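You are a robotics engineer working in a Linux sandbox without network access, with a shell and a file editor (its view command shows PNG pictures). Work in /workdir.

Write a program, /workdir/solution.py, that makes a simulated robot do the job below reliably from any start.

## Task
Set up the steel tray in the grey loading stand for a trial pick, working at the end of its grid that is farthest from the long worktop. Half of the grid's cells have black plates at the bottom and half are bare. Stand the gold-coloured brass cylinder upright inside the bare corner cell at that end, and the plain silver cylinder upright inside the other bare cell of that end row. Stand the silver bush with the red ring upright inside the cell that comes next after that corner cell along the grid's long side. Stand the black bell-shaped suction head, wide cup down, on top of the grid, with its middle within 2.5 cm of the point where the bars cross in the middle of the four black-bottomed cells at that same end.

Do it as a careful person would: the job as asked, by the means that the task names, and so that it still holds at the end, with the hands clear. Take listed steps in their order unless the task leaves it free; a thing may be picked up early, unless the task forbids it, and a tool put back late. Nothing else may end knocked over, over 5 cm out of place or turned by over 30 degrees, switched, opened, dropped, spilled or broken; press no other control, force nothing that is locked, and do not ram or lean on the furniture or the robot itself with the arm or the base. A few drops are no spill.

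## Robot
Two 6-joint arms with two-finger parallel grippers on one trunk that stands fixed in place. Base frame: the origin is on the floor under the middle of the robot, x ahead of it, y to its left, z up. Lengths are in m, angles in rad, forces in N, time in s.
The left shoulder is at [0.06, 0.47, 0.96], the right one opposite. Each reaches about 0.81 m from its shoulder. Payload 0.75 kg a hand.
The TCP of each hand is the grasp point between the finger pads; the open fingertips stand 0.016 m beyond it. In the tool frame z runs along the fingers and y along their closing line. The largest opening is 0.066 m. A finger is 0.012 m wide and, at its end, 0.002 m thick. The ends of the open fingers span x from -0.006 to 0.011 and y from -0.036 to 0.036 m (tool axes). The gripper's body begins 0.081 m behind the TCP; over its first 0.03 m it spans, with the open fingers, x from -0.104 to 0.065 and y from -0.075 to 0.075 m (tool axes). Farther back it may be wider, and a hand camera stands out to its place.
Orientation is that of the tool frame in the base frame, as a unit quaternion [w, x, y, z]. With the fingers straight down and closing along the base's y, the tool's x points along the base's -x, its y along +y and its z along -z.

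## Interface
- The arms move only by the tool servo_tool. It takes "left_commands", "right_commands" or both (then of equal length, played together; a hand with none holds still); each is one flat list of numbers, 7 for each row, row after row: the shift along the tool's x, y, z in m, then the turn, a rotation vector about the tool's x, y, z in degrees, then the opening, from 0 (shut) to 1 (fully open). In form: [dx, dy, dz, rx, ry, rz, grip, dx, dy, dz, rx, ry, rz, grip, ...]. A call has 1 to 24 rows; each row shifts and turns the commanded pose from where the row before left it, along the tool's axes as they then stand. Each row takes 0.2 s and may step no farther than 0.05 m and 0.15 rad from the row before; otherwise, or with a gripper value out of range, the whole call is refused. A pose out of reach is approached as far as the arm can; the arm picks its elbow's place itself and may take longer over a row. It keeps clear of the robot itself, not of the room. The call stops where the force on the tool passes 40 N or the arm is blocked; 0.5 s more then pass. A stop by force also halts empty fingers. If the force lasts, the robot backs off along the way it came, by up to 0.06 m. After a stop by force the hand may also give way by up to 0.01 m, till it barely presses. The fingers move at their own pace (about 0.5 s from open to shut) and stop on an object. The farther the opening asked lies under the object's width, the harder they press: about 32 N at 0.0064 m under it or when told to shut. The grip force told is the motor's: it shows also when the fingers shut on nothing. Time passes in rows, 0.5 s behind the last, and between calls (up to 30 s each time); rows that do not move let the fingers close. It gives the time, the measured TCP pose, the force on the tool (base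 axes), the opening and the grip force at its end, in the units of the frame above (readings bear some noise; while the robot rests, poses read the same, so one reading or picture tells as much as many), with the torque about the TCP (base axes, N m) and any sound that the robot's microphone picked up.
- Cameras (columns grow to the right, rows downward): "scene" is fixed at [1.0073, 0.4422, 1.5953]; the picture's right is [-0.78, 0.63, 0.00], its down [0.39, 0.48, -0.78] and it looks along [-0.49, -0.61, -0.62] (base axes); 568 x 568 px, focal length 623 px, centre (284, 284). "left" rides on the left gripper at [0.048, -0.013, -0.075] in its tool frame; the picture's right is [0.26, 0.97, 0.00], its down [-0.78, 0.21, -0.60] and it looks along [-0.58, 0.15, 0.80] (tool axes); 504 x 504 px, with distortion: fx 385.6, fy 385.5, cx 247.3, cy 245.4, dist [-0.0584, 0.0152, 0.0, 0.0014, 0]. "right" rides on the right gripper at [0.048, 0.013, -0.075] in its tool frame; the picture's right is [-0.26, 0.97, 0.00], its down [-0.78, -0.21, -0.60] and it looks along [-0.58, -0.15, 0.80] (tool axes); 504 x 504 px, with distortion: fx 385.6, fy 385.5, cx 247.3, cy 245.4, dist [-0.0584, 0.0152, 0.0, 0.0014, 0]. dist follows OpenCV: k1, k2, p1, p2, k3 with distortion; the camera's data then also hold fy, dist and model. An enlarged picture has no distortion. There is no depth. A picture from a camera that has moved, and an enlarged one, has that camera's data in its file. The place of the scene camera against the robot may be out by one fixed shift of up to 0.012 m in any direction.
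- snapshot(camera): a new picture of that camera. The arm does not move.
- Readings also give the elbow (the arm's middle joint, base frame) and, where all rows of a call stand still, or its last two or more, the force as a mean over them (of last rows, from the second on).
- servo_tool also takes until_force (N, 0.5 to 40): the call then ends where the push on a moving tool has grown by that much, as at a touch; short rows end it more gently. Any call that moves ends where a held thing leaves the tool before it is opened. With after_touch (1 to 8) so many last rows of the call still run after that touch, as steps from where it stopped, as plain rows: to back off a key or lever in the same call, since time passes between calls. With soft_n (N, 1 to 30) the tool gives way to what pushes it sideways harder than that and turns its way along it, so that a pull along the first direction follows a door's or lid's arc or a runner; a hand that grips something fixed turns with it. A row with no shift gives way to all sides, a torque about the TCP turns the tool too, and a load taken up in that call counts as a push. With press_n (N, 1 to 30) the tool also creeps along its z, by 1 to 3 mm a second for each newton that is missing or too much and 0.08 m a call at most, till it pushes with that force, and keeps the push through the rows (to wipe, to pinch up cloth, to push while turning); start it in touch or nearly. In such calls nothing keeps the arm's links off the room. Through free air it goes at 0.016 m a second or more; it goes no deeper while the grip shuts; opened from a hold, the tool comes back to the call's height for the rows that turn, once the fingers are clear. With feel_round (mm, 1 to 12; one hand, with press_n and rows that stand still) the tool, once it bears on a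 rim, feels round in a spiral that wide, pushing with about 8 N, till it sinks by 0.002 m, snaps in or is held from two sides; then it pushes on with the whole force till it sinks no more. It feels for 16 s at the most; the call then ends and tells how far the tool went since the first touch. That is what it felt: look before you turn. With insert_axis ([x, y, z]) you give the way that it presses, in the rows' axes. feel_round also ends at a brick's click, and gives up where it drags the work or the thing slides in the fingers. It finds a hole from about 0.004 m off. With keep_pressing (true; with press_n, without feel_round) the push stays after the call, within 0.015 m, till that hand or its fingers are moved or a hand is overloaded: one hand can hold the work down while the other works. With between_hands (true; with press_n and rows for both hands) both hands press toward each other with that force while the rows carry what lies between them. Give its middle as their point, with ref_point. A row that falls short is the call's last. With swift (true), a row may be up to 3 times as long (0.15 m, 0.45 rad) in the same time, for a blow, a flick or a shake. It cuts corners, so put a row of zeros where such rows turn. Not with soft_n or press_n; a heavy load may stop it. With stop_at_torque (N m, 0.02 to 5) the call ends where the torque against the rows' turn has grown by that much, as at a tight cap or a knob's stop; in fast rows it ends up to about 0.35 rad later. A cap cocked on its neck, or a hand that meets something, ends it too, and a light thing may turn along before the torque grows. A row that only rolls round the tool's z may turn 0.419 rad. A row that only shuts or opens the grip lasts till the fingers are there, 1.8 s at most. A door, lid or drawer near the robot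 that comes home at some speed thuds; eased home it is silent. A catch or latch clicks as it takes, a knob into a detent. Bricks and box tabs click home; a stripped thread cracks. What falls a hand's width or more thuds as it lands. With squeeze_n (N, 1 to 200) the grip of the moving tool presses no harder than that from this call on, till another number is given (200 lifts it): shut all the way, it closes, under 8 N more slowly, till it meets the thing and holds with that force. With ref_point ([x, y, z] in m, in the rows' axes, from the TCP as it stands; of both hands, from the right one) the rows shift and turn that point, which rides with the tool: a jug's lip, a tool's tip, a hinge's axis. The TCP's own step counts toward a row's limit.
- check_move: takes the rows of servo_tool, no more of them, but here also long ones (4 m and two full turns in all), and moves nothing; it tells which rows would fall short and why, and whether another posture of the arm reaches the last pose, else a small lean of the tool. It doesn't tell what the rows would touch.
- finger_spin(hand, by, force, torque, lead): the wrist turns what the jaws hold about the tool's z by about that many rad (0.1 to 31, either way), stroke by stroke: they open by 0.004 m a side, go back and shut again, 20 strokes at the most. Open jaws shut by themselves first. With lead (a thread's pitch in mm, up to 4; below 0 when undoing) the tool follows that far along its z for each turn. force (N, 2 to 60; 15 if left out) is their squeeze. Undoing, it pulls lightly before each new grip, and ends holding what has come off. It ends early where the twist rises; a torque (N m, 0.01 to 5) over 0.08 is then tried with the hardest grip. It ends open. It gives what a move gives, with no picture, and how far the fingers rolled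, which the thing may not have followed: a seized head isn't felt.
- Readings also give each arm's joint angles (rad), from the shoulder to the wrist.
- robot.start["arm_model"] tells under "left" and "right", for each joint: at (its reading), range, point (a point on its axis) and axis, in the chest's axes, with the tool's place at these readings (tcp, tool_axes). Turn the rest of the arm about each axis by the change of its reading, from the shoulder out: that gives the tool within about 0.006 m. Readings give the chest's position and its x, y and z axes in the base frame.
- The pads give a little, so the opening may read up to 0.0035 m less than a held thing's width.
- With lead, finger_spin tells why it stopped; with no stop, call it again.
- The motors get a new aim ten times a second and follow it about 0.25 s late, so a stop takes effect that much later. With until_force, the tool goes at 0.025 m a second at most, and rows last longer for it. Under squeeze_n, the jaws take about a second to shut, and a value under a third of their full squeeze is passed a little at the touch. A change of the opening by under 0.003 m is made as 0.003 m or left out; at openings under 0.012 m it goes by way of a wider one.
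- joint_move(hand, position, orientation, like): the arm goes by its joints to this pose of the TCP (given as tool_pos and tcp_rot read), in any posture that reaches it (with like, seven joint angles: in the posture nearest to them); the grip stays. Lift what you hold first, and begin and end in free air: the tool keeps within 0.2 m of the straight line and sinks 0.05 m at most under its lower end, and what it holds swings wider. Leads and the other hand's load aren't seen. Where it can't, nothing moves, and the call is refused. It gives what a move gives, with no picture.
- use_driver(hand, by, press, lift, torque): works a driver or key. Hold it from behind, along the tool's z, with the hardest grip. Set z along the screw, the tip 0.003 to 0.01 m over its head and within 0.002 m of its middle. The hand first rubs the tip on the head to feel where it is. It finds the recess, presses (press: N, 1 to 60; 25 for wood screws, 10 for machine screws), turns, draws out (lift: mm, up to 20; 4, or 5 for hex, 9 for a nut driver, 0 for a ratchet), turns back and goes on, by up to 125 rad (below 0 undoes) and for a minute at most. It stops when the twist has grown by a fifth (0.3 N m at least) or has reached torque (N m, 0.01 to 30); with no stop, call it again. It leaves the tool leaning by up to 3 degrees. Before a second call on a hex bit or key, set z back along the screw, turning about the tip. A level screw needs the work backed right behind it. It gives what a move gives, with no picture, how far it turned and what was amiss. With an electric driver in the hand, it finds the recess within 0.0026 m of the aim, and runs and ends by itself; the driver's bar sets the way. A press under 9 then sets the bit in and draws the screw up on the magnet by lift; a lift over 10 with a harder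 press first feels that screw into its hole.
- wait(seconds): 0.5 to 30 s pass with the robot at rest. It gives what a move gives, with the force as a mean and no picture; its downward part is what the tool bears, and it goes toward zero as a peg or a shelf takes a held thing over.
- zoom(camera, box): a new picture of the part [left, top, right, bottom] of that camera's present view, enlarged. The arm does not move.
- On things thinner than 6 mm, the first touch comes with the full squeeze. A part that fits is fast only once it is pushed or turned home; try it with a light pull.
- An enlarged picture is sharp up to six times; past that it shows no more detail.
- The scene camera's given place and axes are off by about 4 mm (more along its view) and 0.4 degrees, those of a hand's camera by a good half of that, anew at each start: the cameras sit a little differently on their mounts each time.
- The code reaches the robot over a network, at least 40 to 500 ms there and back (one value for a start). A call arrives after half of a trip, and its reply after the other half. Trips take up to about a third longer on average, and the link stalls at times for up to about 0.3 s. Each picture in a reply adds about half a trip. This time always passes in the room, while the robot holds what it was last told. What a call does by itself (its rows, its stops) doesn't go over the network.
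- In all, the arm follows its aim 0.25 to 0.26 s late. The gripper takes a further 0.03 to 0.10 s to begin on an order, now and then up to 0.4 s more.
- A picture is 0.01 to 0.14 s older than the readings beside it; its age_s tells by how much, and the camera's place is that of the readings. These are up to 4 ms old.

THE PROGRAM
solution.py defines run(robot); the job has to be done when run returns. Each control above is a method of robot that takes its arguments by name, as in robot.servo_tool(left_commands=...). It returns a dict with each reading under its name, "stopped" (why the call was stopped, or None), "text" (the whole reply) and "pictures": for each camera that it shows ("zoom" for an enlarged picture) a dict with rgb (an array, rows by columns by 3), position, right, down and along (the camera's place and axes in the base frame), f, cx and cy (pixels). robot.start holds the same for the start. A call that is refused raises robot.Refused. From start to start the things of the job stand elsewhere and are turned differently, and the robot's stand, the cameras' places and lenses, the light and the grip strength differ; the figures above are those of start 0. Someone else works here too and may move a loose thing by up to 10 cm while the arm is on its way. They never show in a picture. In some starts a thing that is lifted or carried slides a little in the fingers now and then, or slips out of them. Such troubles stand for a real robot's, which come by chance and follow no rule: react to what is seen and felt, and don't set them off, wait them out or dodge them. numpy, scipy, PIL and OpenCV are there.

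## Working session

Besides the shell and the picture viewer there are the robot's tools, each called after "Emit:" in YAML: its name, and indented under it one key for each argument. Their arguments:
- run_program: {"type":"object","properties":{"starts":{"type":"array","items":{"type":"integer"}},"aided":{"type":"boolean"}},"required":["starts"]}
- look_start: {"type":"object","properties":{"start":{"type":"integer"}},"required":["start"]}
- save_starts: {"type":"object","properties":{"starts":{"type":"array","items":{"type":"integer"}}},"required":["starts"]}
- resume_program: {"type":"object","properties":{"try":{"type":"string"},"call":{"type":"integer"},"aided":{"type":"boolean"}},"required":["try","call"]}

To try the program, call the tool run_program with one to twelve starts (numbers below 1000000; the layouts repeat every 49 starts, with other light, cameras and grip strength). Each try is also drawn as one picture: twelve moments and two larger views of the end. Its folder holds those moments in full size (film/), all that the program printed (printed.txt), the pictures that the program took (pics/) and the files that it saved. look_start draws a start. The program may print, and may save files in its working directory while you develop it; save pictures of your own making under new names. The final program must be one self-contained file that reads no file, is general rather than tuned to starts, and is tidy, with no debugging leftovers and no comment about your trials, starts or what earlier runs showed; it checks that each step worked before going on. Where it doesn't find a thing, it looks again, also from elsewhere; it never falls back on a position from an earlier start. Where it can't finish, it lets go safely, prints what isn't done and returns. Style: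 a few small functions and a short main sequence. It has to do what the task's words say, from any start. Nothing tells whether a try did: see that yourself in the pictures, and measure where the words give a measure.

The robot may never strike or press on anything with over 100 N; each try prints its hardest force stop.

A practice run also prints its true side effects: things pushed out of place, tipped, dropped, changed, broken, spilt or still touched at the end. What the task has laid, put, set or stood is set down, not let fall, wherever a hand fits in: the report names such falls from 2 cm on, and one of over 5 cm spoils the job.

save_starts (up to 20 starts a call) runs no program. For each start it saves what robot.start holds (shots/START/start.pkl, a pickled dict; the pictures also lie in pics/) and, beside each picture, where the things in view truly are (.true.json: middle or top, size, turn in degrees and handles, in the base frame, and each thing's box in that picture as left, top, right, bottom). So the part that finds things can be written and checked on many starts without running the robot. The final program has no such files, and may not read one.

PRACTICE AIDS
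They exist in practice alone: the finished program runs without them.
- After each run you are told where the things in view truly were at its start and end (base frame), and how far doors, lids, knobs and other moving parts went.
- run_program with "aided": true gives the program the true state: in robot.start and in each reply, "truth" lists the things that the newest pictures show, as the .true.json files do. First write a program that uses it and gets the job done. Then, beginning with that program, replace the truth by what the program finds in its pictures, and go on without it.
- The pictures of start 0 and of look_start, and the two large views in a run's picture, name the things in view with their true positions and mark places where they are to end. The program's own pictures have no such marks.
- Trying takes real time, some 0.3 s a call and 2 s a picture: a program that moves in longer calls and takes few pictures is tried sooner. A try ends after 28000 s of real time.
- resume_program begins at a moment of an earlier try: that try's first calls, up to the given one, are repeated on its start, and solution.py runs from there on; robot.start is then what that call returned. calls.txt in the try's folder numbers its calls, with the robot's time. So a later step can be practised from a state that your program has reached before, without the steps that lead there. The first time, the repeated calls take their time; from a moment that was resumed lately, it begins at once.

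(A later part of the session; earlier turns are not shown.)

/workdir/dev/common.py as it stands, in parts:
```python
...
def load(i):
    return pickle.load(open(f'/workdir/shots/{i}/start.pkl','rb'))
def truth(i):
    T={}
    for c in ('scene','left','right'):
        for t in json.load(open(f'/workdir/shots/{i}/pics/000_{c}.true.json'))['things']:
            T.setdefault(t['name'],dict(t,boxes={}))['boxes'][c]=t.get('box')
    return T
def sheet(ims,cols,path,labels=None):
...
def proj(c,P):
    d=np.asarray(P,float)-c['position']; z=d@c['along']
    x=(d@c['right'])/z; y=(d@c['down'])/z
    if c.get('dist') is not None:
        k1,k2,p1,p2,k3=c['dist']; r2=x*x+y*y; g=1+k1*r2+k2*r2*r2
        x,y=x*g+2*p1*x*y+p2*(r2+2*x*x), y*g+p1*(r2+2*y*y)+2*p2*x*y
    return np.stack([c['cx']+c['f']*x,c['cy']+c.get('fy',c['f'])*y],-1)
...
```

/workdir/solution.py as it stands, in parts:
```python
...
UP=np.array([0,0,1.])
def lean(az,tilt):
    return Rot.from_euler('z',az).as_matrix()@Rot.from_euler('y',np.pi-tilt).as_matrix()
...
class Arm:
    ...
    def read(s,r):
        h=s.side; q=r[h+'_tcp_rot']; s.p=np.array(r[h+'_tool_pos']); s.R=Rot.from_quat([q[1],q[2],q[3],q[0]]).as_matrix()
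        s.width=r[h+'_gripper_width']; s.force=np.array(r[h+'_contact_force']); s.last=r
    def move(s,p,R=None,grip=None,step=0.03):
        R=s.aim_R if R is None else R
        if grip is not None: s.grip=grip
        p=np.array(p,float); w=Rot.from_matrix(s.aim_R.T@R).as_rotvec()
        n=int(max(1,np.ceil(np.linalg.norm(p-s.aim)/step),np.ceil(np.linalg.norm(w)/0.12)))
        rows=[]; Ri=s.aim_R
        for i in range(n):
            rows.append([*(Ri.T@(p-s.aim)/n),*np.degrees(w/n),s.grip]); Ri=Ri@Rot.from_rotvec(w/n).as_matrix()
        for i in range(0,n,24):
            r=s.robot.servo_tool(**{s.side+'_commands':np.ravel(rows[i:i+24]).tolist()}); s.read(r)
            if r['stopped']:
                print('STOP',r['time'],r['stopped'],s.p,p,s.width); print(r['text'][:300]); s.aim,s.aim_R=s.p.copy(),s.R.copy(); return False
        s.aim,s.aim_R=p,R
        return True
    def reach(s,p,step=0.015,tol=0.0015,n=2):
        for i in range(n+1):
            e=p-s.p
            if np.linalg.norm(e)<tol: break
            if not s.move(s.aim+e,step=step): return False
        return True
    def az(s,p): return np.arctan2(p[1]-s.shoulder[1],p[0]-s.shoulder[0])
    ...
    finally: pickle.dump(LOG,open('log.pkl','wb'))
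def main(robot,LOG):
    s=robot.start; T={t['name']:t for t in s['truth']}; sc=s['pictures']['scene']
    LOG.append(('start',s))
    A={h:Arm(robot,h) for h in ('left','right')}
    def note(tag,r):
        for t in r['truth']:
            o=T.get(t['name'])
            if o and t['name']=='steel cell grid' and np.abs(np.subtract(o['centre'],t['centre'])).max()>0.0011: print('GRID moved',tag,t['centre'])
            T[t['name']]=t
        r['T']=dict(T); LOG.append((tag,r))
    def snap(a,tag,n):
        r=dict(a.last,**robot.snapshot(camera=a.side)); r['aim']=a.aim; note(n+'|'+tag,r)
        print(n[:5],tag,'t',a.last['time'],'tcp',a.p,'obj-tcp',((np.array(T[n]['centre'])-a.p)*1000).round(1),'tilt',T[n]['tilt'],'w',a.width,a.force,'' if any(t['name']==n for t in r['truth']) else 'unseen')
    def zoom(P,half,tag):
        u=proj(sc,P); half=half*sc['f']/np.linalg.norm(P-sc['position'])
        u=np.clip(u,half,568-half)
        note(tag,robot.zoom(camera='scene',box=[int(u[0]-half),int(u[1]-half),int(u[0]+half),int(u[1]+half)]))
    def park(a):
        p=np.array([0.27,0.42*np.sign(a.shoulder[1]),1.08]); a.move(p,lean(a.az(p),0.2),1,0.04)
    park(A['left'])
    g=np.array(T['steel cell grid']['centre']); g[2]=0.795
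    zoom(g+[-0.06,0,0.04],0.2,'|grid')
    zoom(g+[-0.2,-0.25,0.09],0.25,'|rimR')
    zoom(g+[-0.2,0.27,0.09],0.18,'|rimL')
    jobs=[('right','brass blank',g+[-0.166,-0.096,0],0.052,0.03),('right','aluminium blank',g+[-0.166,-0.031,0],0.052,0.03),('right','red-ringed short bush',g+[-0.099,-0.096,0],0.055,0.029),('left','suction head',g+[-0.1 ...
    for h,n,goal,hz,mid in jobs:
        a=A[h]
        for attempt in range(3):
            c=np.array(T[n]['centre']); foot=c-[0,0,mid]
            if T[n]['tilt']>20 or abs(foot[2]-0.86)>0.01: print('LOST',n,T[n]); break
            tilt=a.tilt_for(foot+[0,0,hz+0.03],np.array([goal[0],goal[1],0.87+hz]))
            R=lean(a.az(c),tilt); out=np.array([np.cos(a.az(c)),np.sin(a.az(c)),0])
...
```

```bash
cd /workdir; for s in 3 9 22; do echo "--- $s"; grep -v '^left_\|^time\|^right_' runs/007_start$s/printed.txt | head -22 | sed 's/np.float64//g' | cut -c1-230 | awk '/== red/{exit} {print}'; done
```

```text
--- 3
== brass blank tilt 20.0
brass far t 5.7 tcp [ 0.3913 -0.285   0.9581] obj-tcp [ 41.7  23.  -68.1] tilt 0 w 0.0581 [2.2 1.7 6.2] 
brass mid t 7.0 tcp [ 0.4074 -0.2768  0.9296] obj-tcp [ 25.6  14.8 -39.6] tilt 0 w 0.0581 [-10.9  -7.2  -0.1] 
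brass shut t 9.5 tcp [ 0.4301 -0.2622  0.9134] obj-tcp [  4.9  -2.8 -23.4] tilt 0 w 0.0348 [-9.8 -6.1  0.8] 
brass lifted t 11.8 tcp [ 0.4301 -0.2622  0.9856] obj-tcp [  3.9  -2.8 -23.6] tilt 3 w 0.0348 [  0.9   0.8 -15.4] 
brass over t 14.7 tcp [ 0.5731 -0.1095  0.9984] obj-tcp [ -3.1  -9.5 -46.4] tilt 4 w 0.0348 [-15.9 -11.6  -7.1] 
STOP 15.9 stopped in row 3 (right hand): the force on the tool passed its limit at 40 N (the readings are from after the stop); the commanded pose is now the measured one [ 0.5718 -0.108   0.9107] [ 0.58438668 -0.09114506  0.9126 
brass hover t 15.9 tcp [ 0.5718 -0.108   0.9107] obj-tcp [  2.2  -6.  -24.7] tilt 7 w 0.0348 [28.6 18.9 -1.6] 
SLIP brass blank
{'name': 'brass blank', 'centre': [0.595, -0.106, 0.825], 'size': [0.035, 0.035, 0.06], 'yaw': 87.0, 'tilt': 0, 'foot_top_z': [0.795, 0.855]}
LOST brass blank {'name': 'brass blank', 'centre': [0.595, -0.106, 0.825], 'size': [0.035, 0.035, 0.06], 'yaw': 87.0, 'tilt': 0, 'foot_top_z': [0.795, 0.855]}
== aluminium blank tilt 32.0
alumi far t 24.1 tcp [ 0.5283 -0.2983  0.9421] obj-tcp [ 44.7  17.3 -52.1] tilt 0 w 0.0576 [2.2 0.6 6.8] 
alumi mid t 25.1 tcp [ 0.5471 -0.2913  0.9303] obj-tcp [ 25.9  10.3 -40.3] tilt 0 w 0.0576 [-14.4  -6.1  -1.6] 
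alumi shut t 29.1 tcp [ 0.5715 -0.2803  0.9141] obj-tcp [  2.5  -4.7 -23.1] tilt 3 w 0.0341 [1.  1.4 6.3] 
alumi lifted t 30.4 tcp [ 0.5658 -0.2824  0.9146] obj-tcp [  1.2  -4.6 -23.6] tilt 3 w 0.0341 [-0.9 -0.1 -9.4] 
STOP 33.4 stopped in row 9 (right hand): the held thing left the tool; the commanded pose is now the measured one [ 0.5763 -0.1178  0.9378] [ 0.57893372 -0.03556865  0.946     ] 0.0
alumi over t 33.4 tcp [ 0.5763 -0.1178  0.9378] obj-tcp [  2.7 -62.2 -76.8] tilt 7 w 0.0 [-2.9 -2.  -1.2] 
SLIP aluminium blank
{'name': 'aluminium blank', 'centre': [0.579, -0.18, 0.861], 'size': [0.035, 0.035, 0.06], 'yaw': -126.0, 'tilt': 7, 'foot_top_z': [0.828, 0.894]}
LOST aluminium blank {'name': 'aluminium blank', 'centre': [0.579, -0.18, 0.861], 'size': [0.035, 0.035, 0.06], 'yaw': -126.0, 'tilt': 7, 'foot_top_z': [0.828, 0.894]}
--- 9
== brass blank tilt 21.0
brass far t 5.4 tcp [ 0.3888 -0.3157  0.9571] obj-tcp [ 44.2  20.7 -67.1] tilt 0 w 0.0581 [-0.2  1.3  5.9] 
brass mid t 6.6 tcp [ 0.4072 -0.3069  0.9317] obj-tcp [ 25.8  11.9 -41.7] tilt 0 w 0.0581 [-9.9 -4.6  0.5] 
brass shut t 9.5 tcp [ 0.4313 -0.2965  0.9109] obj-tcp [  1.7   4.5 -20.9] tilt 0 w 0.0347 [-10.9  -4.8   1.2] 
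brass lifted t 11.8 tcp [ 0.431  -0.2961  0.9875] obj-tcp [  1.    4.1 -21.5] tilt 2 w 0.0347 [  3.6   0.9 -14.2] 
brass over t 15.0 tcp [ 0.575  -0.1076  0.9968] obj-tcp [ 7.  10.6 -3.8] tilt 2 w 0.0347 [-9.9 -8.3 -4.8] 
STOP 16.4 stopped in row 4 (right hand): the force on the tool passed its limit at 40 N (the readings are from after the stop); the commanded pose is now the measured one [ 0.5746 -0.1048  0.9375] [ 0.58249258 -0.09105333  0.9142 
brass hover t 16.4 tcp [ 0.5746 -0.1048  0.9375] obj-tcp [ -0.6   4.8 -23.5] tilt 5 w 0.0347 [-3.9 -2.7 -1.6] 
SLIP brass blank
GRID moved brass blank|slip [0.746, -0.002, 0.817]
{'name': 'brass blank', 'centre': [0.571, -0.105, 0.825], 'size': [0.035, 0.035, 0.06], 'yaw': -114.0, 'tilt': 0, 'foot_top_z': [0.795, 0.855]}
LOST brass blank {'name': 'brass blank', 'centre': [0.571, -0.105, 0.825], 'size': [0.035, 0.035, 0.06], 'yaw': -114.0, 'tilt': 0, 'foot_top_z': [0.795, 0.855]}
== aluminium blank tilt 32.0
alumi far t 25.2 tcp [ 0.6141 -0.3144  0.9304] obj-tcp [ 47.9  15.4 -40.4] tilt 0 w 0.0584 [ 2.6 -0.1  5.7] 
alumi mid t 26.3 tcp [ 0.6356 -0.3067  0.9304] obj-tcp [ 26.4   7.7 -40.4] tilt 0 w 0.0584 [-16.5  -6.2  -1.8] 
alumi shut t 29.0 tcp [ 0.6597 -0.2997  0.9124] obj-tcp [  1.3   3.7 -22.4] tilt 0 w 0.0343 [-14.8  -6.   -0.4] 
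alumi lifted t 29.8 tcp [ 0.658  -0.3     0.9133] obj-tcp [  2.    4.  -22.3] tilt 1 w 0.0343 [-14.6  -5.2  -4.4] 
alumi over t 33.3 tcp [ 0.5782 -0.0378  0.9187] obj-tcp [ -0.2   6.8 -22.7] tilt 1 w 0.0343 [-22.3 -18.7  -4. ] 
alumi hover t 34.9 tcp [ 0.5793 -0.0342  0.9067] obj-tcp [ -0.3   7.2 -22.7] tilt 1 w 0.0343 [-22.1 -19.   -2.8] 
  lag0 -22.3 [[2.2, 0.8, 2.4, (-21.9), 3.6], [2.8, 0.9, 0.3, (-20.0), 5.3], [3.6, 1.6, 0.2, (-16.1), 7.6]]
GRID moved aluminium blank|left [0.744, -0.006, 0.817]
alumi left t 44.5 tcp [ 0.5436 -0.0716  0.8626] obj-tcp [ 44.4  42.6 -37.6] tilt 0 w 0.066 [17.9 15.5 -2.7] 
--- 22
== brass blank tilt 20.0
brass far t 8.4 tcp [ 0.3056 -0.2816  0.9509] obj-tcp [ 37.4  32.6 -60.9] tilt 0 w 0.058 [0.7 0.5 7.3] 
brass mid t 9.8 tcp [ 0.3199 -0.2676  0.9318] obj-tcp [ 23.1  18.6 -41.8] tilt 0 w 0.058 [-7.7 -8.   0. ] 
brass shut t 12.9 tcp [ 0.3404 -0.2498  0.9118] obj-tcp [  4.6  -2.2 -21.8] tilt 0 w 0.0347 [-8.5 -5.8 -0.4] 
brass lifted t 14.5 tcp [ 0.3399 -0.2502  0.9295] obj-tcp [  4.1  -1.8 -21.5] tilt 2 w 0.0347 [  0.7   0.5 -15.8] 
STOP 17.6 stopped in row 8 (right hand): the held thing left the tool; the commanded pose is now the measured one [ 0.4592 -0.1583  0.9402] [ 0.5288581  -0.10047558  0.946     ] 0.0
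brass over t 17.6 tcp [ 0.4592 -0.1583  0.9402] obj-tcp [-146.2    4.3 -530.2] tilt 90 w 0.0 [6.6 5.2 2.2] 
SLIP brass blank
{'name': 'brass blank', 'centre': [0.313, -0.154, 0.41], 'size': [0.035, 0.035, 0.06], 'yaw': -4.0, 'tilt': 90, 'foot_top_z': [0.385, 0.434]}
LOST brass blank {'name': 'brass blank', 'centre': [0.313, -0.154, 0.41], 'size': [0.035, 0.035, 0.06], 'yaw': -4.0, 'tilt': 90, 'foot_top_z': [0.385, 0.434]}
== aluminium blank tilt 21.0
alumi far t 26.6 tcp [ 0.5977 -0.2604  0.9588] obj-tcp [ 44.3  18.4 -68.8] tilt 0 w 0.0587 [4.6 0.8 6.5] 
alumi mid t 28.2 tcp [ 0.6169 -0.2514  0.9314] obj-tcp [ 25.1   9.4 -41.4] tilt 0 w 0.0587 [-22.3  -9.5  -3.4] 
alumi shut t 31.4 tcp [ 0.639  -0.2421  0.9111] obj-tcp [  4.   -2.9 -21.1] tilt 1 w 0.0344 [-24.2  -9.7   0.4] 
alumi lifted t 33.2 tcp [ 0.6381 -0.2422  0.9421] obj-tcp [  3.9  -2.8 -20.1] tilt 2 w 0.0344 [-21.9  -8.2  -7.2] 
alumi over t 36.6 tcp [ 0.5305 -0.0378  0.9459] obj-tcp [  4.5  -3.2 -20.9] tilt 1 w 0.0344 [-23.5 -22.4  -7.8] 
alumi hover t 39.1 tcp [ 0.5267 -0.0353  0.8986] obj-tcp [  4.3  -3.7 -20.6] tilt 1 w 0.0344 [13.8 13.   3.2] 
  lag0 5.4 [[3.3, 2.6, 4.4, (6.4), 4.5], [3.5, 2.9, 0.4, (6.4), 4.9], [4.3, 3.6, 0.4, (10.4), 6.6]]
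alumi left t 50.8 tcp [ 0.4928 -0.0605  0.8887] obj-tcp [ 44.2  30.5 -63.7] tilt 0 w 0.0661 [17.3 17.5  0.4] 
  RESULT aluminium blank [ 5.  3. -0.] 0
```

```bash
cd /workdir/dev; python3 -c "
from common import *
ims=[];lab=[]
for s in (3,5,9,12,22,35):
    L=pickle.load(open(f'../runs/007_start{s}/log.pkl','rb'))
    print(s,[r['right_grip_force'] for t,r in L if t.endswith('shut') and 'suction' not in t],[r['left_grip_force'] for t,r in L if t=='suction head|shut'])
    for t,r in L:
        if (s,t) in ((3,'aluminium blank|slipz'),(22,'brass blank|lifted'),(3,'aluminium blank|lifted'),(3,'suction head|hover')): ims.append(list(r['pictures'].values())[0]['rgb']); lab.append(f'{s} {t}')
        if s==3 and t=='brass blank|over': print(r['right_joint angles'])
sheet(ims,4,'../view/a.png',lab)
"
```

```text
3 [28.7, 29.3, 29.0] [28.7]
[0.611, 0.934, 0.0, 0.312, 0.003, 1.559, 0.005]
5 [25.9, 25.8, 25.7] [25.1]
9 [22.5, 21.7, 21.6] [21.2]
12 [22.8, 22.6, 23.2] [23.4]
22 [20.0, 19.3, 19.8] [20.0]
35 [32.7, 33.2, 33.2] [33.1]
```

View /workdir/view/a.png

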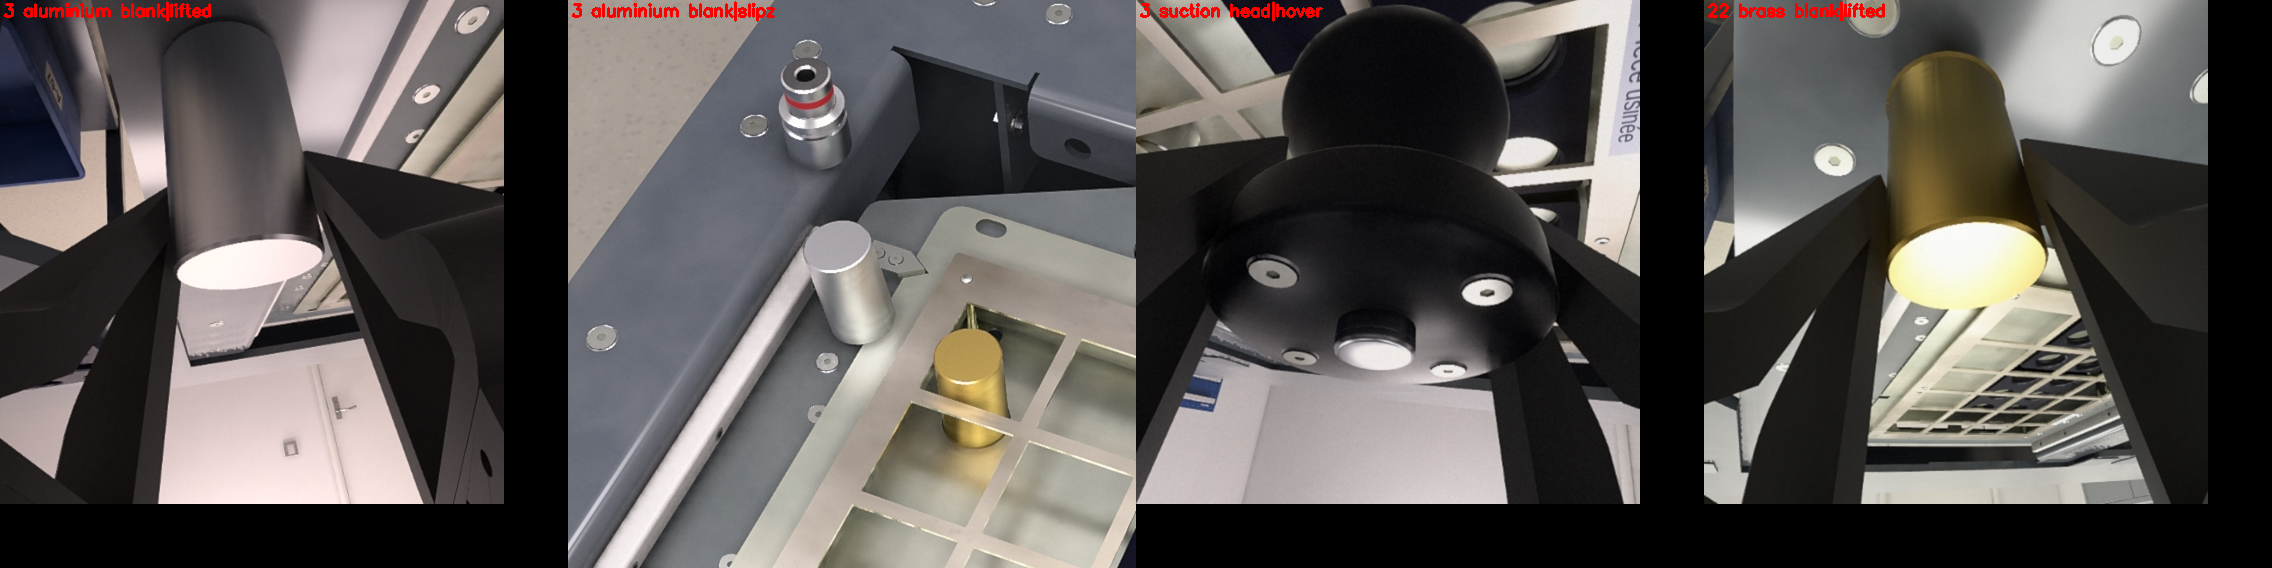

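```bash
cd /workdir; cp solution.py dev/aided1.py; python3 - <<'E'
s=open('solution.py').read()
head=s[:s.index('def main(')]
head=head.replace("; print(r['text'][:300])","")
body='''
def main(robot,LOG):
    s=robot.start; T={t['name']:t for t in s['truth']}
    a=Arm(robot,'right')
    def see(n):
        r=robot.snapshot(camera='right')
        for t in r['truth']: T[t['name']]=t
        return ((np.array(T[n]['centre'])-a.p)@a.R*1000).round().astype(int).tolist(),T[n]['tilt']
    g=np.array(T['steel cell grid']['centre'])
    for n,goal in (('brass blank',g+[-0.166,-0.096,0]),('aluminium blank',g+[-0.166,-0.031,0])):
        c=np.array(T[n]['centre']); tilt=np.radians(30 if n[0]=='b' else 36)
        R=lean(a.az(c),tilt); out=np.array([np.cos(a.az(c)),np.sin(a.az(c)),0])
        tcp=c+UP*0.005
        a.move(tcp-out*0.03+UP*0.1,R,0.88); a.move(tcp-out*0.02+UP*0.04); a.reach(tcp,0.01); a.move(a.aim,grip=0)
        a0=a.aim.copy()
        print(n,a.last['time'],see(n))
        a.move(a.aim+UP*0.035,step=0.012); print(' lift',a.last['time'],a.p,see(n))
        b=np.array([goal[0],goal[1],a.aim[2]]); b0=a.aim.copy()
        if n[0]=='b' and g[0]>0.72: b[:2]=[0.42,-0.05]
        ok=a.move(b,lean(a.az(goal),tilt),step=0.02); print(' over',a.last['time'],a.p,a.force,see(n))
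        if ok: ok=a.move(b0,R,step=0.02); print(' back',a.last['time'],a.p,see(n))
        if ok: a.move(a0-UP*0.005,step=0.01); print(' down',see(n))
        a.move(a.aim,grip=1); a.move(a.aim+UP*0.1-out*0.03)
'''
open('solution.py','w').write(head+body)
E
```

```text
(no output)
```

Emit:
run_program:
  starts: [22,3]
  aided: true

```text
start 22: the program ran to its end; ended at 45 s after 33 calls; force stops 0; side effects: none; picture: runs/008_start22/film.png
truly, at the start (base frame, m): red-ringed short bush middle [0.559, -0.247, 0.889], turned 73.0 degrees; aluminium blank middle [0.642, -0.242, 0.89], turned 151.0 degrees; first inner open grid cell top [0.532, -0.033, 0.795], turned 90.0 degrees; brass blank middle [0.343, -0.249, 0.89], turned 146.0 degrees; first outer open grid cell top [0.532, -0.098, 0.795], turned 90.0 degrees; suction head middle [0.402, 0.26, 0.89], turned -95.0 degrees; steel cell grid middle [0.698, -0.002, 0.817], turned 90.0 degrees; black nest plate middle [0.599, 0.063, 0.8], turned 90.0 degrees
truly, at the end (base frame, m): red-ringed short bush middle [0.559, -0.247, 0.889], turned 73.0 degrees; aluminium blank middle [0.646, -0.247, 0.89], turned 152.0 degrees; brass blank middle [0.349, -0.252, 0.89], turned 151.0 degrees; suction head middle [0.402, 0.26, 0.89], turned -95.0 degrees; steel cell grid middle [0.698, -0.002, 0.817], turned 90.0 degrees; blank carrier middle [0.83, -0.445, 0.876], turned 90.0 degrees; sliding carrier plate middle [0.72, -0.006, 0.826], slid to 0.0 (shut 0.0, open 0.24); steel parts tray middle [0.699, -0.001, 0.812], turned 90.0 degrees; black nest plate middle [0.599, 0.063, 0.8], turned 90.0 degrees; square cover plate middle [0.985, -0.385, 0.871], turned 92.0 degrees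; black nest plate middle [0.796, 0.063, 0.8], turned 90.0 degrees; square cover plate middle [0.983, -0.485, 0.871], turned 87.0 degrees
truly, parts that move: sliding carrier plate slides from 0 (shut) to 240 (open) mm: 0 at the start, 0 to 0 on the way, 0 at the end
brass blank 10.3 ([1, -7, 3], 0)
 lift 11.9 [ 0.3405 -0.2496  0.9178] ([1, -6, 3], 1)
 over 15.3 [ 0.5294 -0.1034  0.9199] [-17.6 -12.9  -6.9] ([1, -8, 5], 1)
 back 18.8 [ 0.3429 -0.2478  0.9219] ([3, -6, 4], 1)
 down ([2, -7, 5], 1)
aluminium blank 31.9 ([4, -7, 4], 0)
 lift 33.5 [ 0.6416 -0.2413  0.906 ] ([4, -7, 4], 2)
 over 36.9 [ 0.5323 -0.0382  0.9255] [-18.1 -16.4  -3.7] ([5, -8, 3], 1)
 back 40.2 [ 0.6412 -0.2401  0.9136] ([4, -7, 4], 2)
 down ([4, -8, 4], 0)

start 3: the program ran to its end; ended at 38 s after 33 calls; force stops 0; side effects: none; picture: runs/008_start3/film.png
truly, at the start (base frame, m): red-ringed short bush middle [0.5, -0.239, 0.889], turned -87.0 degrees; second outer open grid cell top [0.649, -0.098, 0.795], turned 90.0 degrees; aluminium blank middle [0.573, -0.281, 0.89], turned -129.0 degrees; first inner open grid cell top [0.582, -0.033, 0.795], turned 90.0 degrees; brass blank middle [0.433, -0.262, 0.89], turned 25.0 degrees; first outer open grid cell top [0.582, -0.098, 0.795], turned 90.0 degrees; suction head middle [0.519, 0.257, 0.89], turned 4.0 degrees; steel cell grid middle [0.748, -0.002, 0.817], turned 90.0 degrees; vent button middle [0.519, 0.257, 0.922], slid to -0.0 (shut 0.0, open 0.003)
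truly, at the end (base frame, m): red-ringed short bush middle [0.5, -0.239, 0.889], turned -87.0 degrees; second outer open grid cell top [0.649, -0.098, 0.795], turned 90.0 degrees; aluminium blank middle [0.579, -0.284, 0.89], turned -134.0 degrees; first inner open grid cell top [0.582, -0.033, 0.795], turned 90.0 degrees; brass blank middle [0.439, -0.266, 0.89], turned 25.0 degrees; first outer open grid cell top [0.582, -0.098, 0.795], turned 90.0 degrees; suction head middle [0.519, 0.257, 0.89], turned 4.0 degrees; steel cell grid middle [0.748, -0.002, 0.817], turned 90.0 degrees; vent button middle [0.519, 0.257, 0.922], slid to -0.0 (shut 0.0, open 0.003); blank carrier middle [0.88, -0.445, 0.876], turned 90.0 degrees; sliding carrier plate middle [0.77, -0.006, 0.826], slid to 0.0 (shut 0.0, open 0.24); steel parts tray middle [0.749, -0.001, 0.812], turned 90.0 degrees; black nest plate middle [0.649, 0.063, 0.8], turned 90.0 degrees
truly, parts that move: vent button slides from 0 (shut) to 3 (open) mm: -0 at the start, -0 to -0 on the way, -0 at the end; sliding carrier plate slides from 0 (shut) to 240 (open) mm: 0 at the start, 0 to 0 on the way, 0 at the end
brass blank 7.9 ([3, -6, 3], 1)
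 lift 9.2 [ 0.4286 -0.2635  0.9077] ([3, -6, 4], 2)
 over 12.1 [ 0.4179 -0.0546  0.9231] [-11.7 -15.8  -5.6] ([2, -10, 5], 1)
 back 14.9 [ 0.4353 -0.2612  0.9145] ([2, -6, 4], 1)
 down ([3, -5, 4], 1)
aluminium blank 25.2 ([4, -6, 3], 0)
 lift 26.5 [ 0.572  -0.2806  0.9039] ([4, -5, 3], 3)
 over 29.7 [ 0.5815 -0.0352  0.9253] [-22.9 -19.1  -4.4] ([6, -8, 3], 1)
 back 33.2 [ 0.5762 -0.28    0.9084] ([8, -5, 7], 2)
 down ([8, -6, 6], 2)
```

```bash
cd /workdir/dev; cat > vis.py <<'E'
import itertools
import cv2
import numpy as np
from scipy.spatial.transform import Rotation

UP = np.array([0.0, 0.0, 1.0])
RIM_Z, GRID_Z, FLOOR_Z = 0.860, 0.840, 0.795
PITCH = np.array([0.0665, 0.0655])
CELL = 0.058
CYL = [(0.0175, 0.0), (0.0175, 0.0595)]
PROFILES = {
 'brass': CYL, 'alu': CYL,
 'bush': [(0.0173, 0.0), (0.0173, 0.034), (0.0127, 0.038), (0.0127, 0.0565)],
 'head': [(0.0285, 0.0), (0.0285, 0.005), (0.026, 0.012), (0.020, 0.022), (0.0155, 0.032), (0.015, 0.046), (0.0262, 0.0461), (0.0262, 0.057)],
}

def turn(vector):
    return Rotation.from_rotvec(vector).as_matrix()

def unit(v):
    return v / (np.linalg.norm(v, axis=-1, keepdims=True) + 1e-12)

class View:
    def __init__(self, picture):
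        self.picture = picture
        self.eye = np.array(picture['position'], float)
        self.axes = Rotation.from_matrix(np.array([picture[k] for k in ('right', 'down', 'along')]).T).as_matrix()
        self.rgb = picture['rgb'].astype(np.float32)
        self.size = np.array(self.rgb.shape[1::-1])
        self._maps = {}
        tone = cv2.GaussianBlur(np.sqrt(self.rgb + 8) * 16, (0, 0), 1.0)
        gx, gy = (cv2.Sobel(tone, cv2.CV_32F, *d) / 8 for d in ((1, 0), (0, 1)))
        xx, yy, xy = (gx * gx).mean(2), (gy * gy).mean(2), (gx * gy).mean(2)
        self.strength = np.sqrt(np.hypot(xx - yy, 2 * xy))
        self.angle = 0.5 * np.arctan2(2 * xy, xx - yy)

    def project(self, points):
        p = self.picture
        local = (points - self.eye) @ self.axes
        xy = local[..., :2] / np.maximum(local[..., 2:], 0.01)
        if p.get('dist') is not None:
            k1, k2, p1, p2, _ = p['dist']
            x, y = xy[..., 0], xy[..., 1]
            r2 = x * x + y * y
            gain = 1 + k1 * r2 + k2 * r2 * r2
            xy = np.stack([x * gain + 2 * p1 * x * y + p2 * (r2 + 2 * x * x), y * gain + p1 * (r2 + 2 * y * y) + 2 * p2 * x * y], -1)
        return xy * [p['f'], p.get('fy', p['f'])] + [p['cx'] - 0.5, p['cy'] - 0.5]

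    def inside(self, uv):
        return ((uv > 1) & (uv < self.size - 2)).all(-1)

    def pixel(self, uv):
        ij = np.clip(np.rint(uv), 0, self.size - 1).astype(np.intp)
        return ij[..., 1], ij[..., 0]

    def edge_maps(self, slack):
        """Edge evidence, 0..1, for each of 12 directions of the edge's normal, spread over `slack` pixels."""
        if slack not in self._maps:
            if 0 not in self._maps:
                rows, cols = np.indices(self.angle.shape, np.float32)
                dx, dy = np.cos(self.angle), np.sin(self.angle)
                beside = [cv2.remap(self.strength, cols + k * dx, rows + k * dy, cv2.INTER_LINEAR) for k in (-1, 1)]
                crest = (self.strength >= np.maximum(*beside)) * np.clip((self.strength - 0.8) / 3, 0, 1)
                self._maps[0] = np.stack([crest * np.cos(self.angle - k * np.pi / 12) ** 16 for k in range(12)]).astype(np.float32)
            maps = self._maps[0]
            spread = maps
            for r in np.unique(np.ceil(np.array([0.4, 0.7, 1.0]) * slack).astype(int)) if slack else ():
                disc = cv2.getStructuringElement(cv2.MORPH_ELLIPSE, (2 * r + 1, 2 * r + 1))
                spread = np.maximum(spread, np.stack([cv2.dilate(m, disc) for m in maps]) * (1 - 0.5 * (r / (slack + 1)) ** 2))
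            self._maps[slack] = spread
        return self._maps[slack]

    def edges_at(self, points, tangents):
        uv = self.project(points)
        along = unit(self.project(points + 1e-4 * tangents) - uv)
        return uv, along[..., ::-1] * [-1, 1]

    def support(self, uv, normal, slack):
        direction = np.rint(np.arctan2(normal[..., 1], normal[..., 0]) * 12 / np.pi).astype(np.intp) % 12
        return self.edge_maps(slack)[(direction, *self.pixel(uv))] * self.inside(uv)


def outline(profile, eye, rings=(), spacing=0.003):
    """Visible edges of a turned part that stands on the origin, seen from `eye`: points and tangents."""
    profile = np.array(profile)
    bearing, distance = np.arctan2(eye[1], eye[0]), np.hypot(*eye[:2])
    edges = []
    for r, z in rings:
        a = bearing + np.linspace(0, 2 * np.pi, int(2 * np.pi * r / spacing), endpoint=False)
        edges.append(np.c_[r * np.cos(a), r * np.sin(a), z + 0 * a, -np.sin(a), np.cos(a), 0 * a])
    for (r0, z0), (r1, z1) in zip(profile, profile[1:]):
        slope = (r1 - r0) / (z1 - z0)
        grazing = (r0 + slope * (eye[2] - z0)) / distance
        if abs(grazing) < 1 and z1 - z0 > spacing:
            z = np.arange(z0 + spacing / 2, z1, spacing)
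            r = r0 + slope * (z - z0)
            for a in bearing + np.arccos(grazing) * np.array([-1, 1]):
                c, s = np.cos(a) + 0 * z, np.sin(a) + 0 * z
                edges.append(np.c_[r * c, r * s, z, slope * c, slope * s, 1 + 0 * z])
    points, tangents = np.hsplit(np.vstack(edges), 2)
    rays = points[:, None] + unit(eye - points)[:, None] * np.arange(0.002, 0.08, 0.002)[:, None]
    radius = np.interp(rays[..., 2], profile[:, 1], profile[:, 0], left=0, right=0)
    seen = ~(np.hypot(rays[..., 0], rays[..., 1]) < radius - 0.0004).any(1)
    return points[seen], tangents[seen]


def grid_edges(spacing=0.008):
    edges = []
    along = np.arange(-CELL / 2 + spacing / 2, CELL / 2, spacing)
    for i, j, side, axis in itertools.product(range(6), range(4), (-1, 1), (0, 1)):
        e = np.zeros((len(along), 6))
        e[:, :2] = PITCH * [i - 2.5, j - 1.5]
        e[:, axis] += along
        e[:, 1 - axis] += side * CELL / 2
        e[:, 3 + axis] = 1
        edges.append(e)
    return np.hsplit(np.vstack(edges), 2)


def refine(view, edges, origin, axes, sigma, reaches=(8, 6, 4, 3, 2, 2), pivot=None, prior=None):
    """Fits a model's edges to the picture's; sigma: how far it may shift (3) and turn (3) from where it is."""
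    points, tangents = edges
    sigma = np.array(sigma) + 1e-9
    pivot = origin if pivot is None else pivot
    state = np.zeros(6) if prior is None else np.array(prior, float)
    def placed(s):
        R = turn(s[3:])
        return pivot + R @ (origin - pivot) + s[:3], R @ axes
    for reach in reaches:
        o, A = placed(state)
        uv, normal = view.edges_at(points @ A.T + o, tangents @ A.T)
        steps = np.arange(-reach, reach + 0.1, 0.5)
        probe = (uv[:, None] + steps[:, None] * normal[:, None]).astype(np.float32)
        power = cv2.remap(view.strength, probe[..., 0], probe[..., 1], cv2.INTER_CUBIC)
        agree = np.cos(view.angle[view.pixel(probe)] - np.arctan2(normal[:, 1:], normal[:, :1])) ** 16
        crest = np.zeros_like(power, bool)
        crest[:, 1:-1] = (power[:, 1:-1] >= power[:, 2:]) & (power[:, 1:-1] > power[:, :-2])
        merit = crest * agree * power / (power + 3) * np.exp(-0.5 * (steps / reach) ** 2) * view.inside(probe) * (power > 1)
        offset, weight = steps[merit.argmax(1)], merit.max(1)
        J = np.empty((len(uv), 6))
        for k in range(6):
            o, A = placed(state + 1e-4 * np.eye(6)[k])
            J[:, k] = ((view.project(points @ A.T + o) - uv) * normal).sum(1) / 1e-4
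        change = np.zeros(6)
        for _ in range(5):
            w = weight / (1 + ((offset - J @ change) / (0.3 * reach + 0.2)) ** 2) / 4
            change = np.linalg.solve(J.T @ (J * w[:, None]) + np.diag(sigma ** -2), J.T @ (w * offset) - state / sigma ** 2)
        state = state + change
    o, A = placed(state)
    uv, normal = view.edges_at(points @ A.T + o, tangents @ A.T)
    return o, A, view.support(uv, normal, 1), state
E
cat > t1.py <<'E'
from common import *
from vis import *
import vis
RINGS={'brass':[(0.0175,0.0005),(0.0175,0.0595)],'alu':[(0.0175,0.0005),(0.0175,0.0595)],
 'bush':[(0.0173,0.0),(0.0173,0.034),(0.0127,0.043),(0.0127,0.048),(0.0127,0.0565),(0.005,0.057)],
 'head':[(0.0285,0.002),(0.0262,0.0462),(0.0262,0.057),(0.006,0.065)]}
def pic(f):
    c=json.load(open(f[:-4]+'.json')); c={k:(np.array(v) if isinstance(v,list) else v) for k,v in c.items()}; c['rgb']=cv2.imread(f)[...,::-1].copy(); return c
def draw(v,pts,im=None,s=1,col=(0,255,0)):
    if im is None: im=cv2.resize(v.picture['rgb'],None,fx=s,fy=s,interpolation=cv2.INTER_CUBIC)
    for u in v.project(pts):
        if np.abs(u).max()<3000: cv2.circle(im,tuple(np.rint(((u+0.5)*s-0.5)*16).astype(int)),16,col,-1,cv2.LINE_AA,4)
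    return im
if __name__=='__main__':
    T=truth(0); ims=[]
    for k,(n,name) in enumerate([('brass','brass blank'),('alu','aluminium blank'),('bush','red-ringed short bush'),('head','suction head')]):
        if k<2: continue
        v=View(pic(f'../runs/004_start0/pics/00{k+1}_zoom.png')); o=np.array(T[name]['centre']); o[2]=0.86
        e=outline(PROFILES[n],v.eye-o,RINGS[n],0.002)
        o2,A,s,_=refine(v,e,o,np.eye(3),[.02,.02,0,0,0,0],(30,20,12,8,4,3,2)); print(n,o2-o,s.mean())
        ims.append(draw(v,e[0]@A.T+o2))
    L=pickle.load(open('../runs/006_start2/log.pkl','rb'))
    for t,r in L:
        for n,name in (('bush','red-ringed short bush'),('head','suction head')):
            if t==name+' at':
                v=View(list(r['pictures'].values())[0]); o=np.array([x for x in r['truth'] if x['name']==name][0]['centre']); o[2]=0.86
                e=outline(PROFILES[n],v.eye-o,RINGS[n],0.002)
                o2,A,s,st=refine(v,e,o,np.eye(3),[.01,.01,.01,.08,.08,0],(30,20,12,8,4,3,2),pivot=o+[0,0,0.05]); print(n,st.round(4),s.mean())
                e=outline(PROFILES[n],(v.eye-o2)@A,RINGS[n],0.002)
                ims.append(draw(v,e[0]@A.T+o2))
    sheet(ims,4,'../view/a.png')
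E
python3 t1.py
```

```text
bush [-1.61637253e-03  1.02701780e-02  1.11022302e-16] 0.47479681335475493
head [-0.00104583  0.00428238  0.        ] 0.3527914953597908
bush [ 0.     -0.0039 -0.0004 -0.0116 -0.0041 -0.    ] 0.4986072616014837
head [-0.0053 -0.0005  0.0036  0.0302 -0.0494  0.    ] 0.3317750554123406
```

View /workdir/view/a.png

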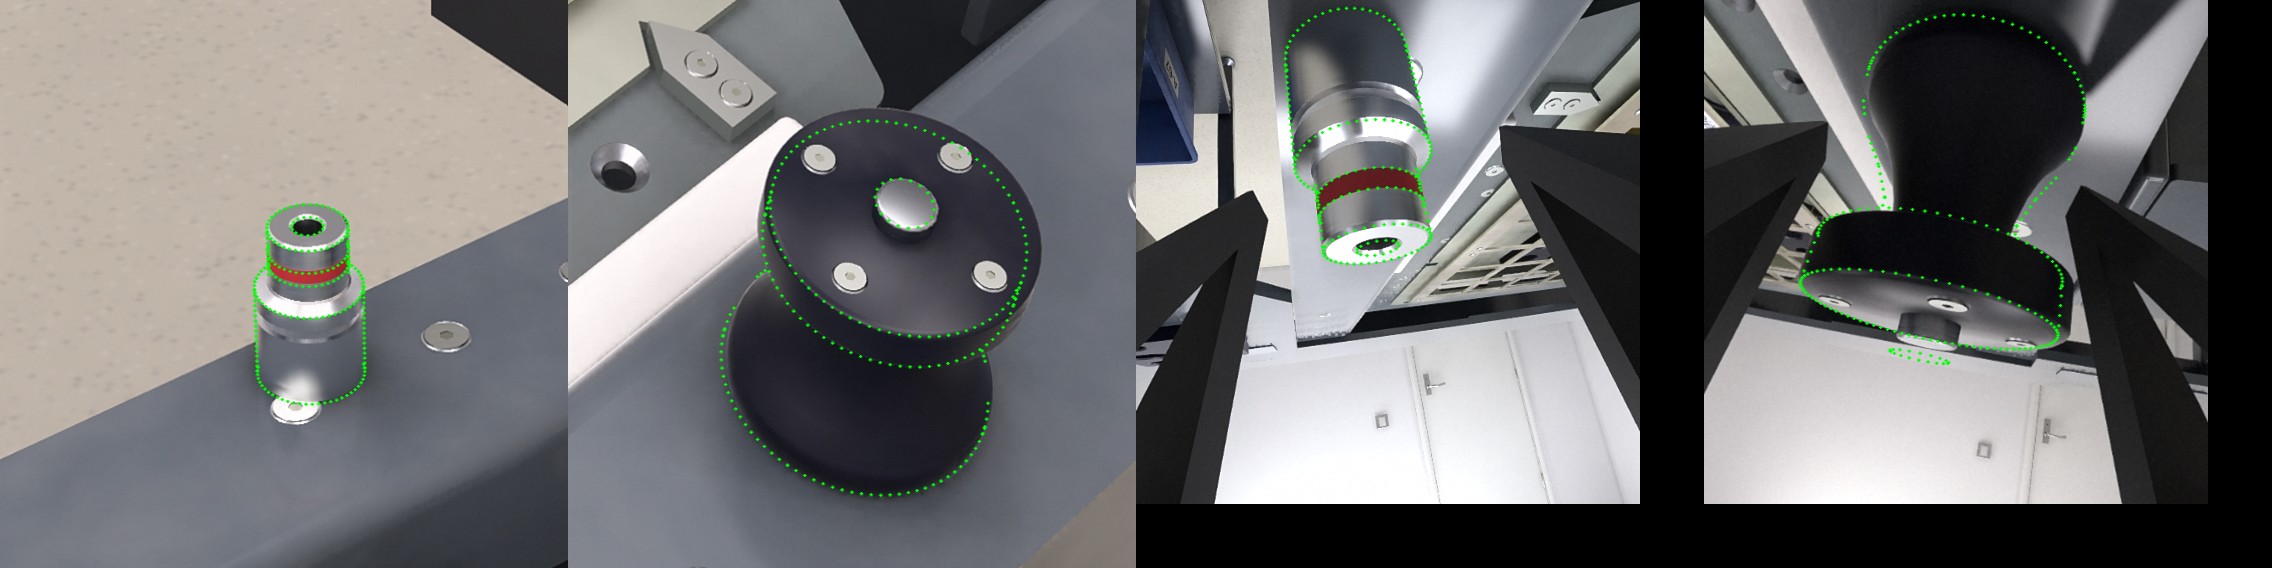

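```bash
cd /workdir/dev; cat > t2.py <<'E'
from t1 import *
def model(p):
    rb,zb,r1,r2,r3,r4,r5,z0,z1,zk,rk=p/1000
    prof=[(rb,0),(rb,zb),(r1,0.009),(r2,0.015),(r3,0.022),(r4,0.030),(r5,0.038),(r5,z0-0.0001),(0.0283,z0),(0.0283,z1)]
    return prof,[(rb,zb/2),(0.0283,z0),(0.0283,z1),(rk,zk)]
p=np.array([27.5,4,26,22,18,15,14.5,47,58,64.5,6.])
D=[]
v=View(pic('../runs/004_start0/pics/004_zoom.png')); D.append([v,np.array([0.543,0.218,0.86]),np.eye(3),[.02,.02,0,0,0,0]])
for f in ['006_start2','007_start5','007_start12','007_start22','007_start35','007_start9']:
    for t,r in pickle.load(open(f'../runs/{f}/log.pkl','rb')):
        if t in('suction head at','suction head|mid','suction head|far','suction head|left','suction head left'):
            o=np.array([x for x in r['truth'] if x['name']=='suction head'][0]['centre'])-[0,0,0.03]
            D.append([View(list(r['pictures'].values())[0]),o,np.eye(3),[.01,.01,.01,.08,.08,0]])
def refit(p,reach):
    prof,rings=model(p); S=[]
    for d in D:
        v,o,A,sg=d; e=outline(prof,(v.eye-o)@A,rings,0.002)
        o2,A2,s,_=refine(v,e,o,A,sg,reach,pivot=o+[0,0,0.04]); S.append((o2,A2,s.mean()))
    return S
for d,s in zip(D,refit(p,(40,30,20,12,8,4,3,2))): d[1],d[2]=s[:2]
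for step in (1,0.6,0.3):
    for d,s in zip(D,refit(p,(12,8,4,3,2))): d[1],d[2]=s[:2]
    best=np.mean([s[2] for s in refit(p,(4,2))])
    for k in range(len(p)):
        for sg in (1,-1):
            while True:
                q=p.copy(); q[k]+=sg*step; sc=np.mean([s[2] for s in refit(q,(4,2))])
                if sc>best+1e-4: p,best=q,sc
                else: break
    print(p.round(1),best)
prof,rings=model(p); ims=[]
S=refit(p,(8,4,2)); print(np.round([s[2] for s in S],2))
for d,(o,A,s) in list(zip(D,S))[0:16:2]:
    e=outline(prof,(d[0].eye-o)@A,rings,0.002); ims.append(draw(d[0],e[0]@A.T+o)[:504,:504])
sheet(ims[:4],4,'../view/a.png')
E
time python3 t2.py
```

```text
[28.5  2.  28.  23.  18.  15.  13.5 47.  58.  63.5  6. ] 0.6312682376004388
[27.9 -1.  28.  22.4 18.  15.  13.5 47.6 58.  63.5  6.6] 0.6715607171039709
[27.6 -1.3 28.3 22.7 18.  15.  13.5 47.6 58.  63.5  6.3] 0.692955765255184
[0.67 0.54 0.62 0.75 0.7  0.73 0.76 0.72 0.72 0.73 0.74 0.68 0.76 0.75
 0.7  0.7  0.63 0.64]
real	0m17.067s
user	0m15.285s
sys	0m1.446s
```

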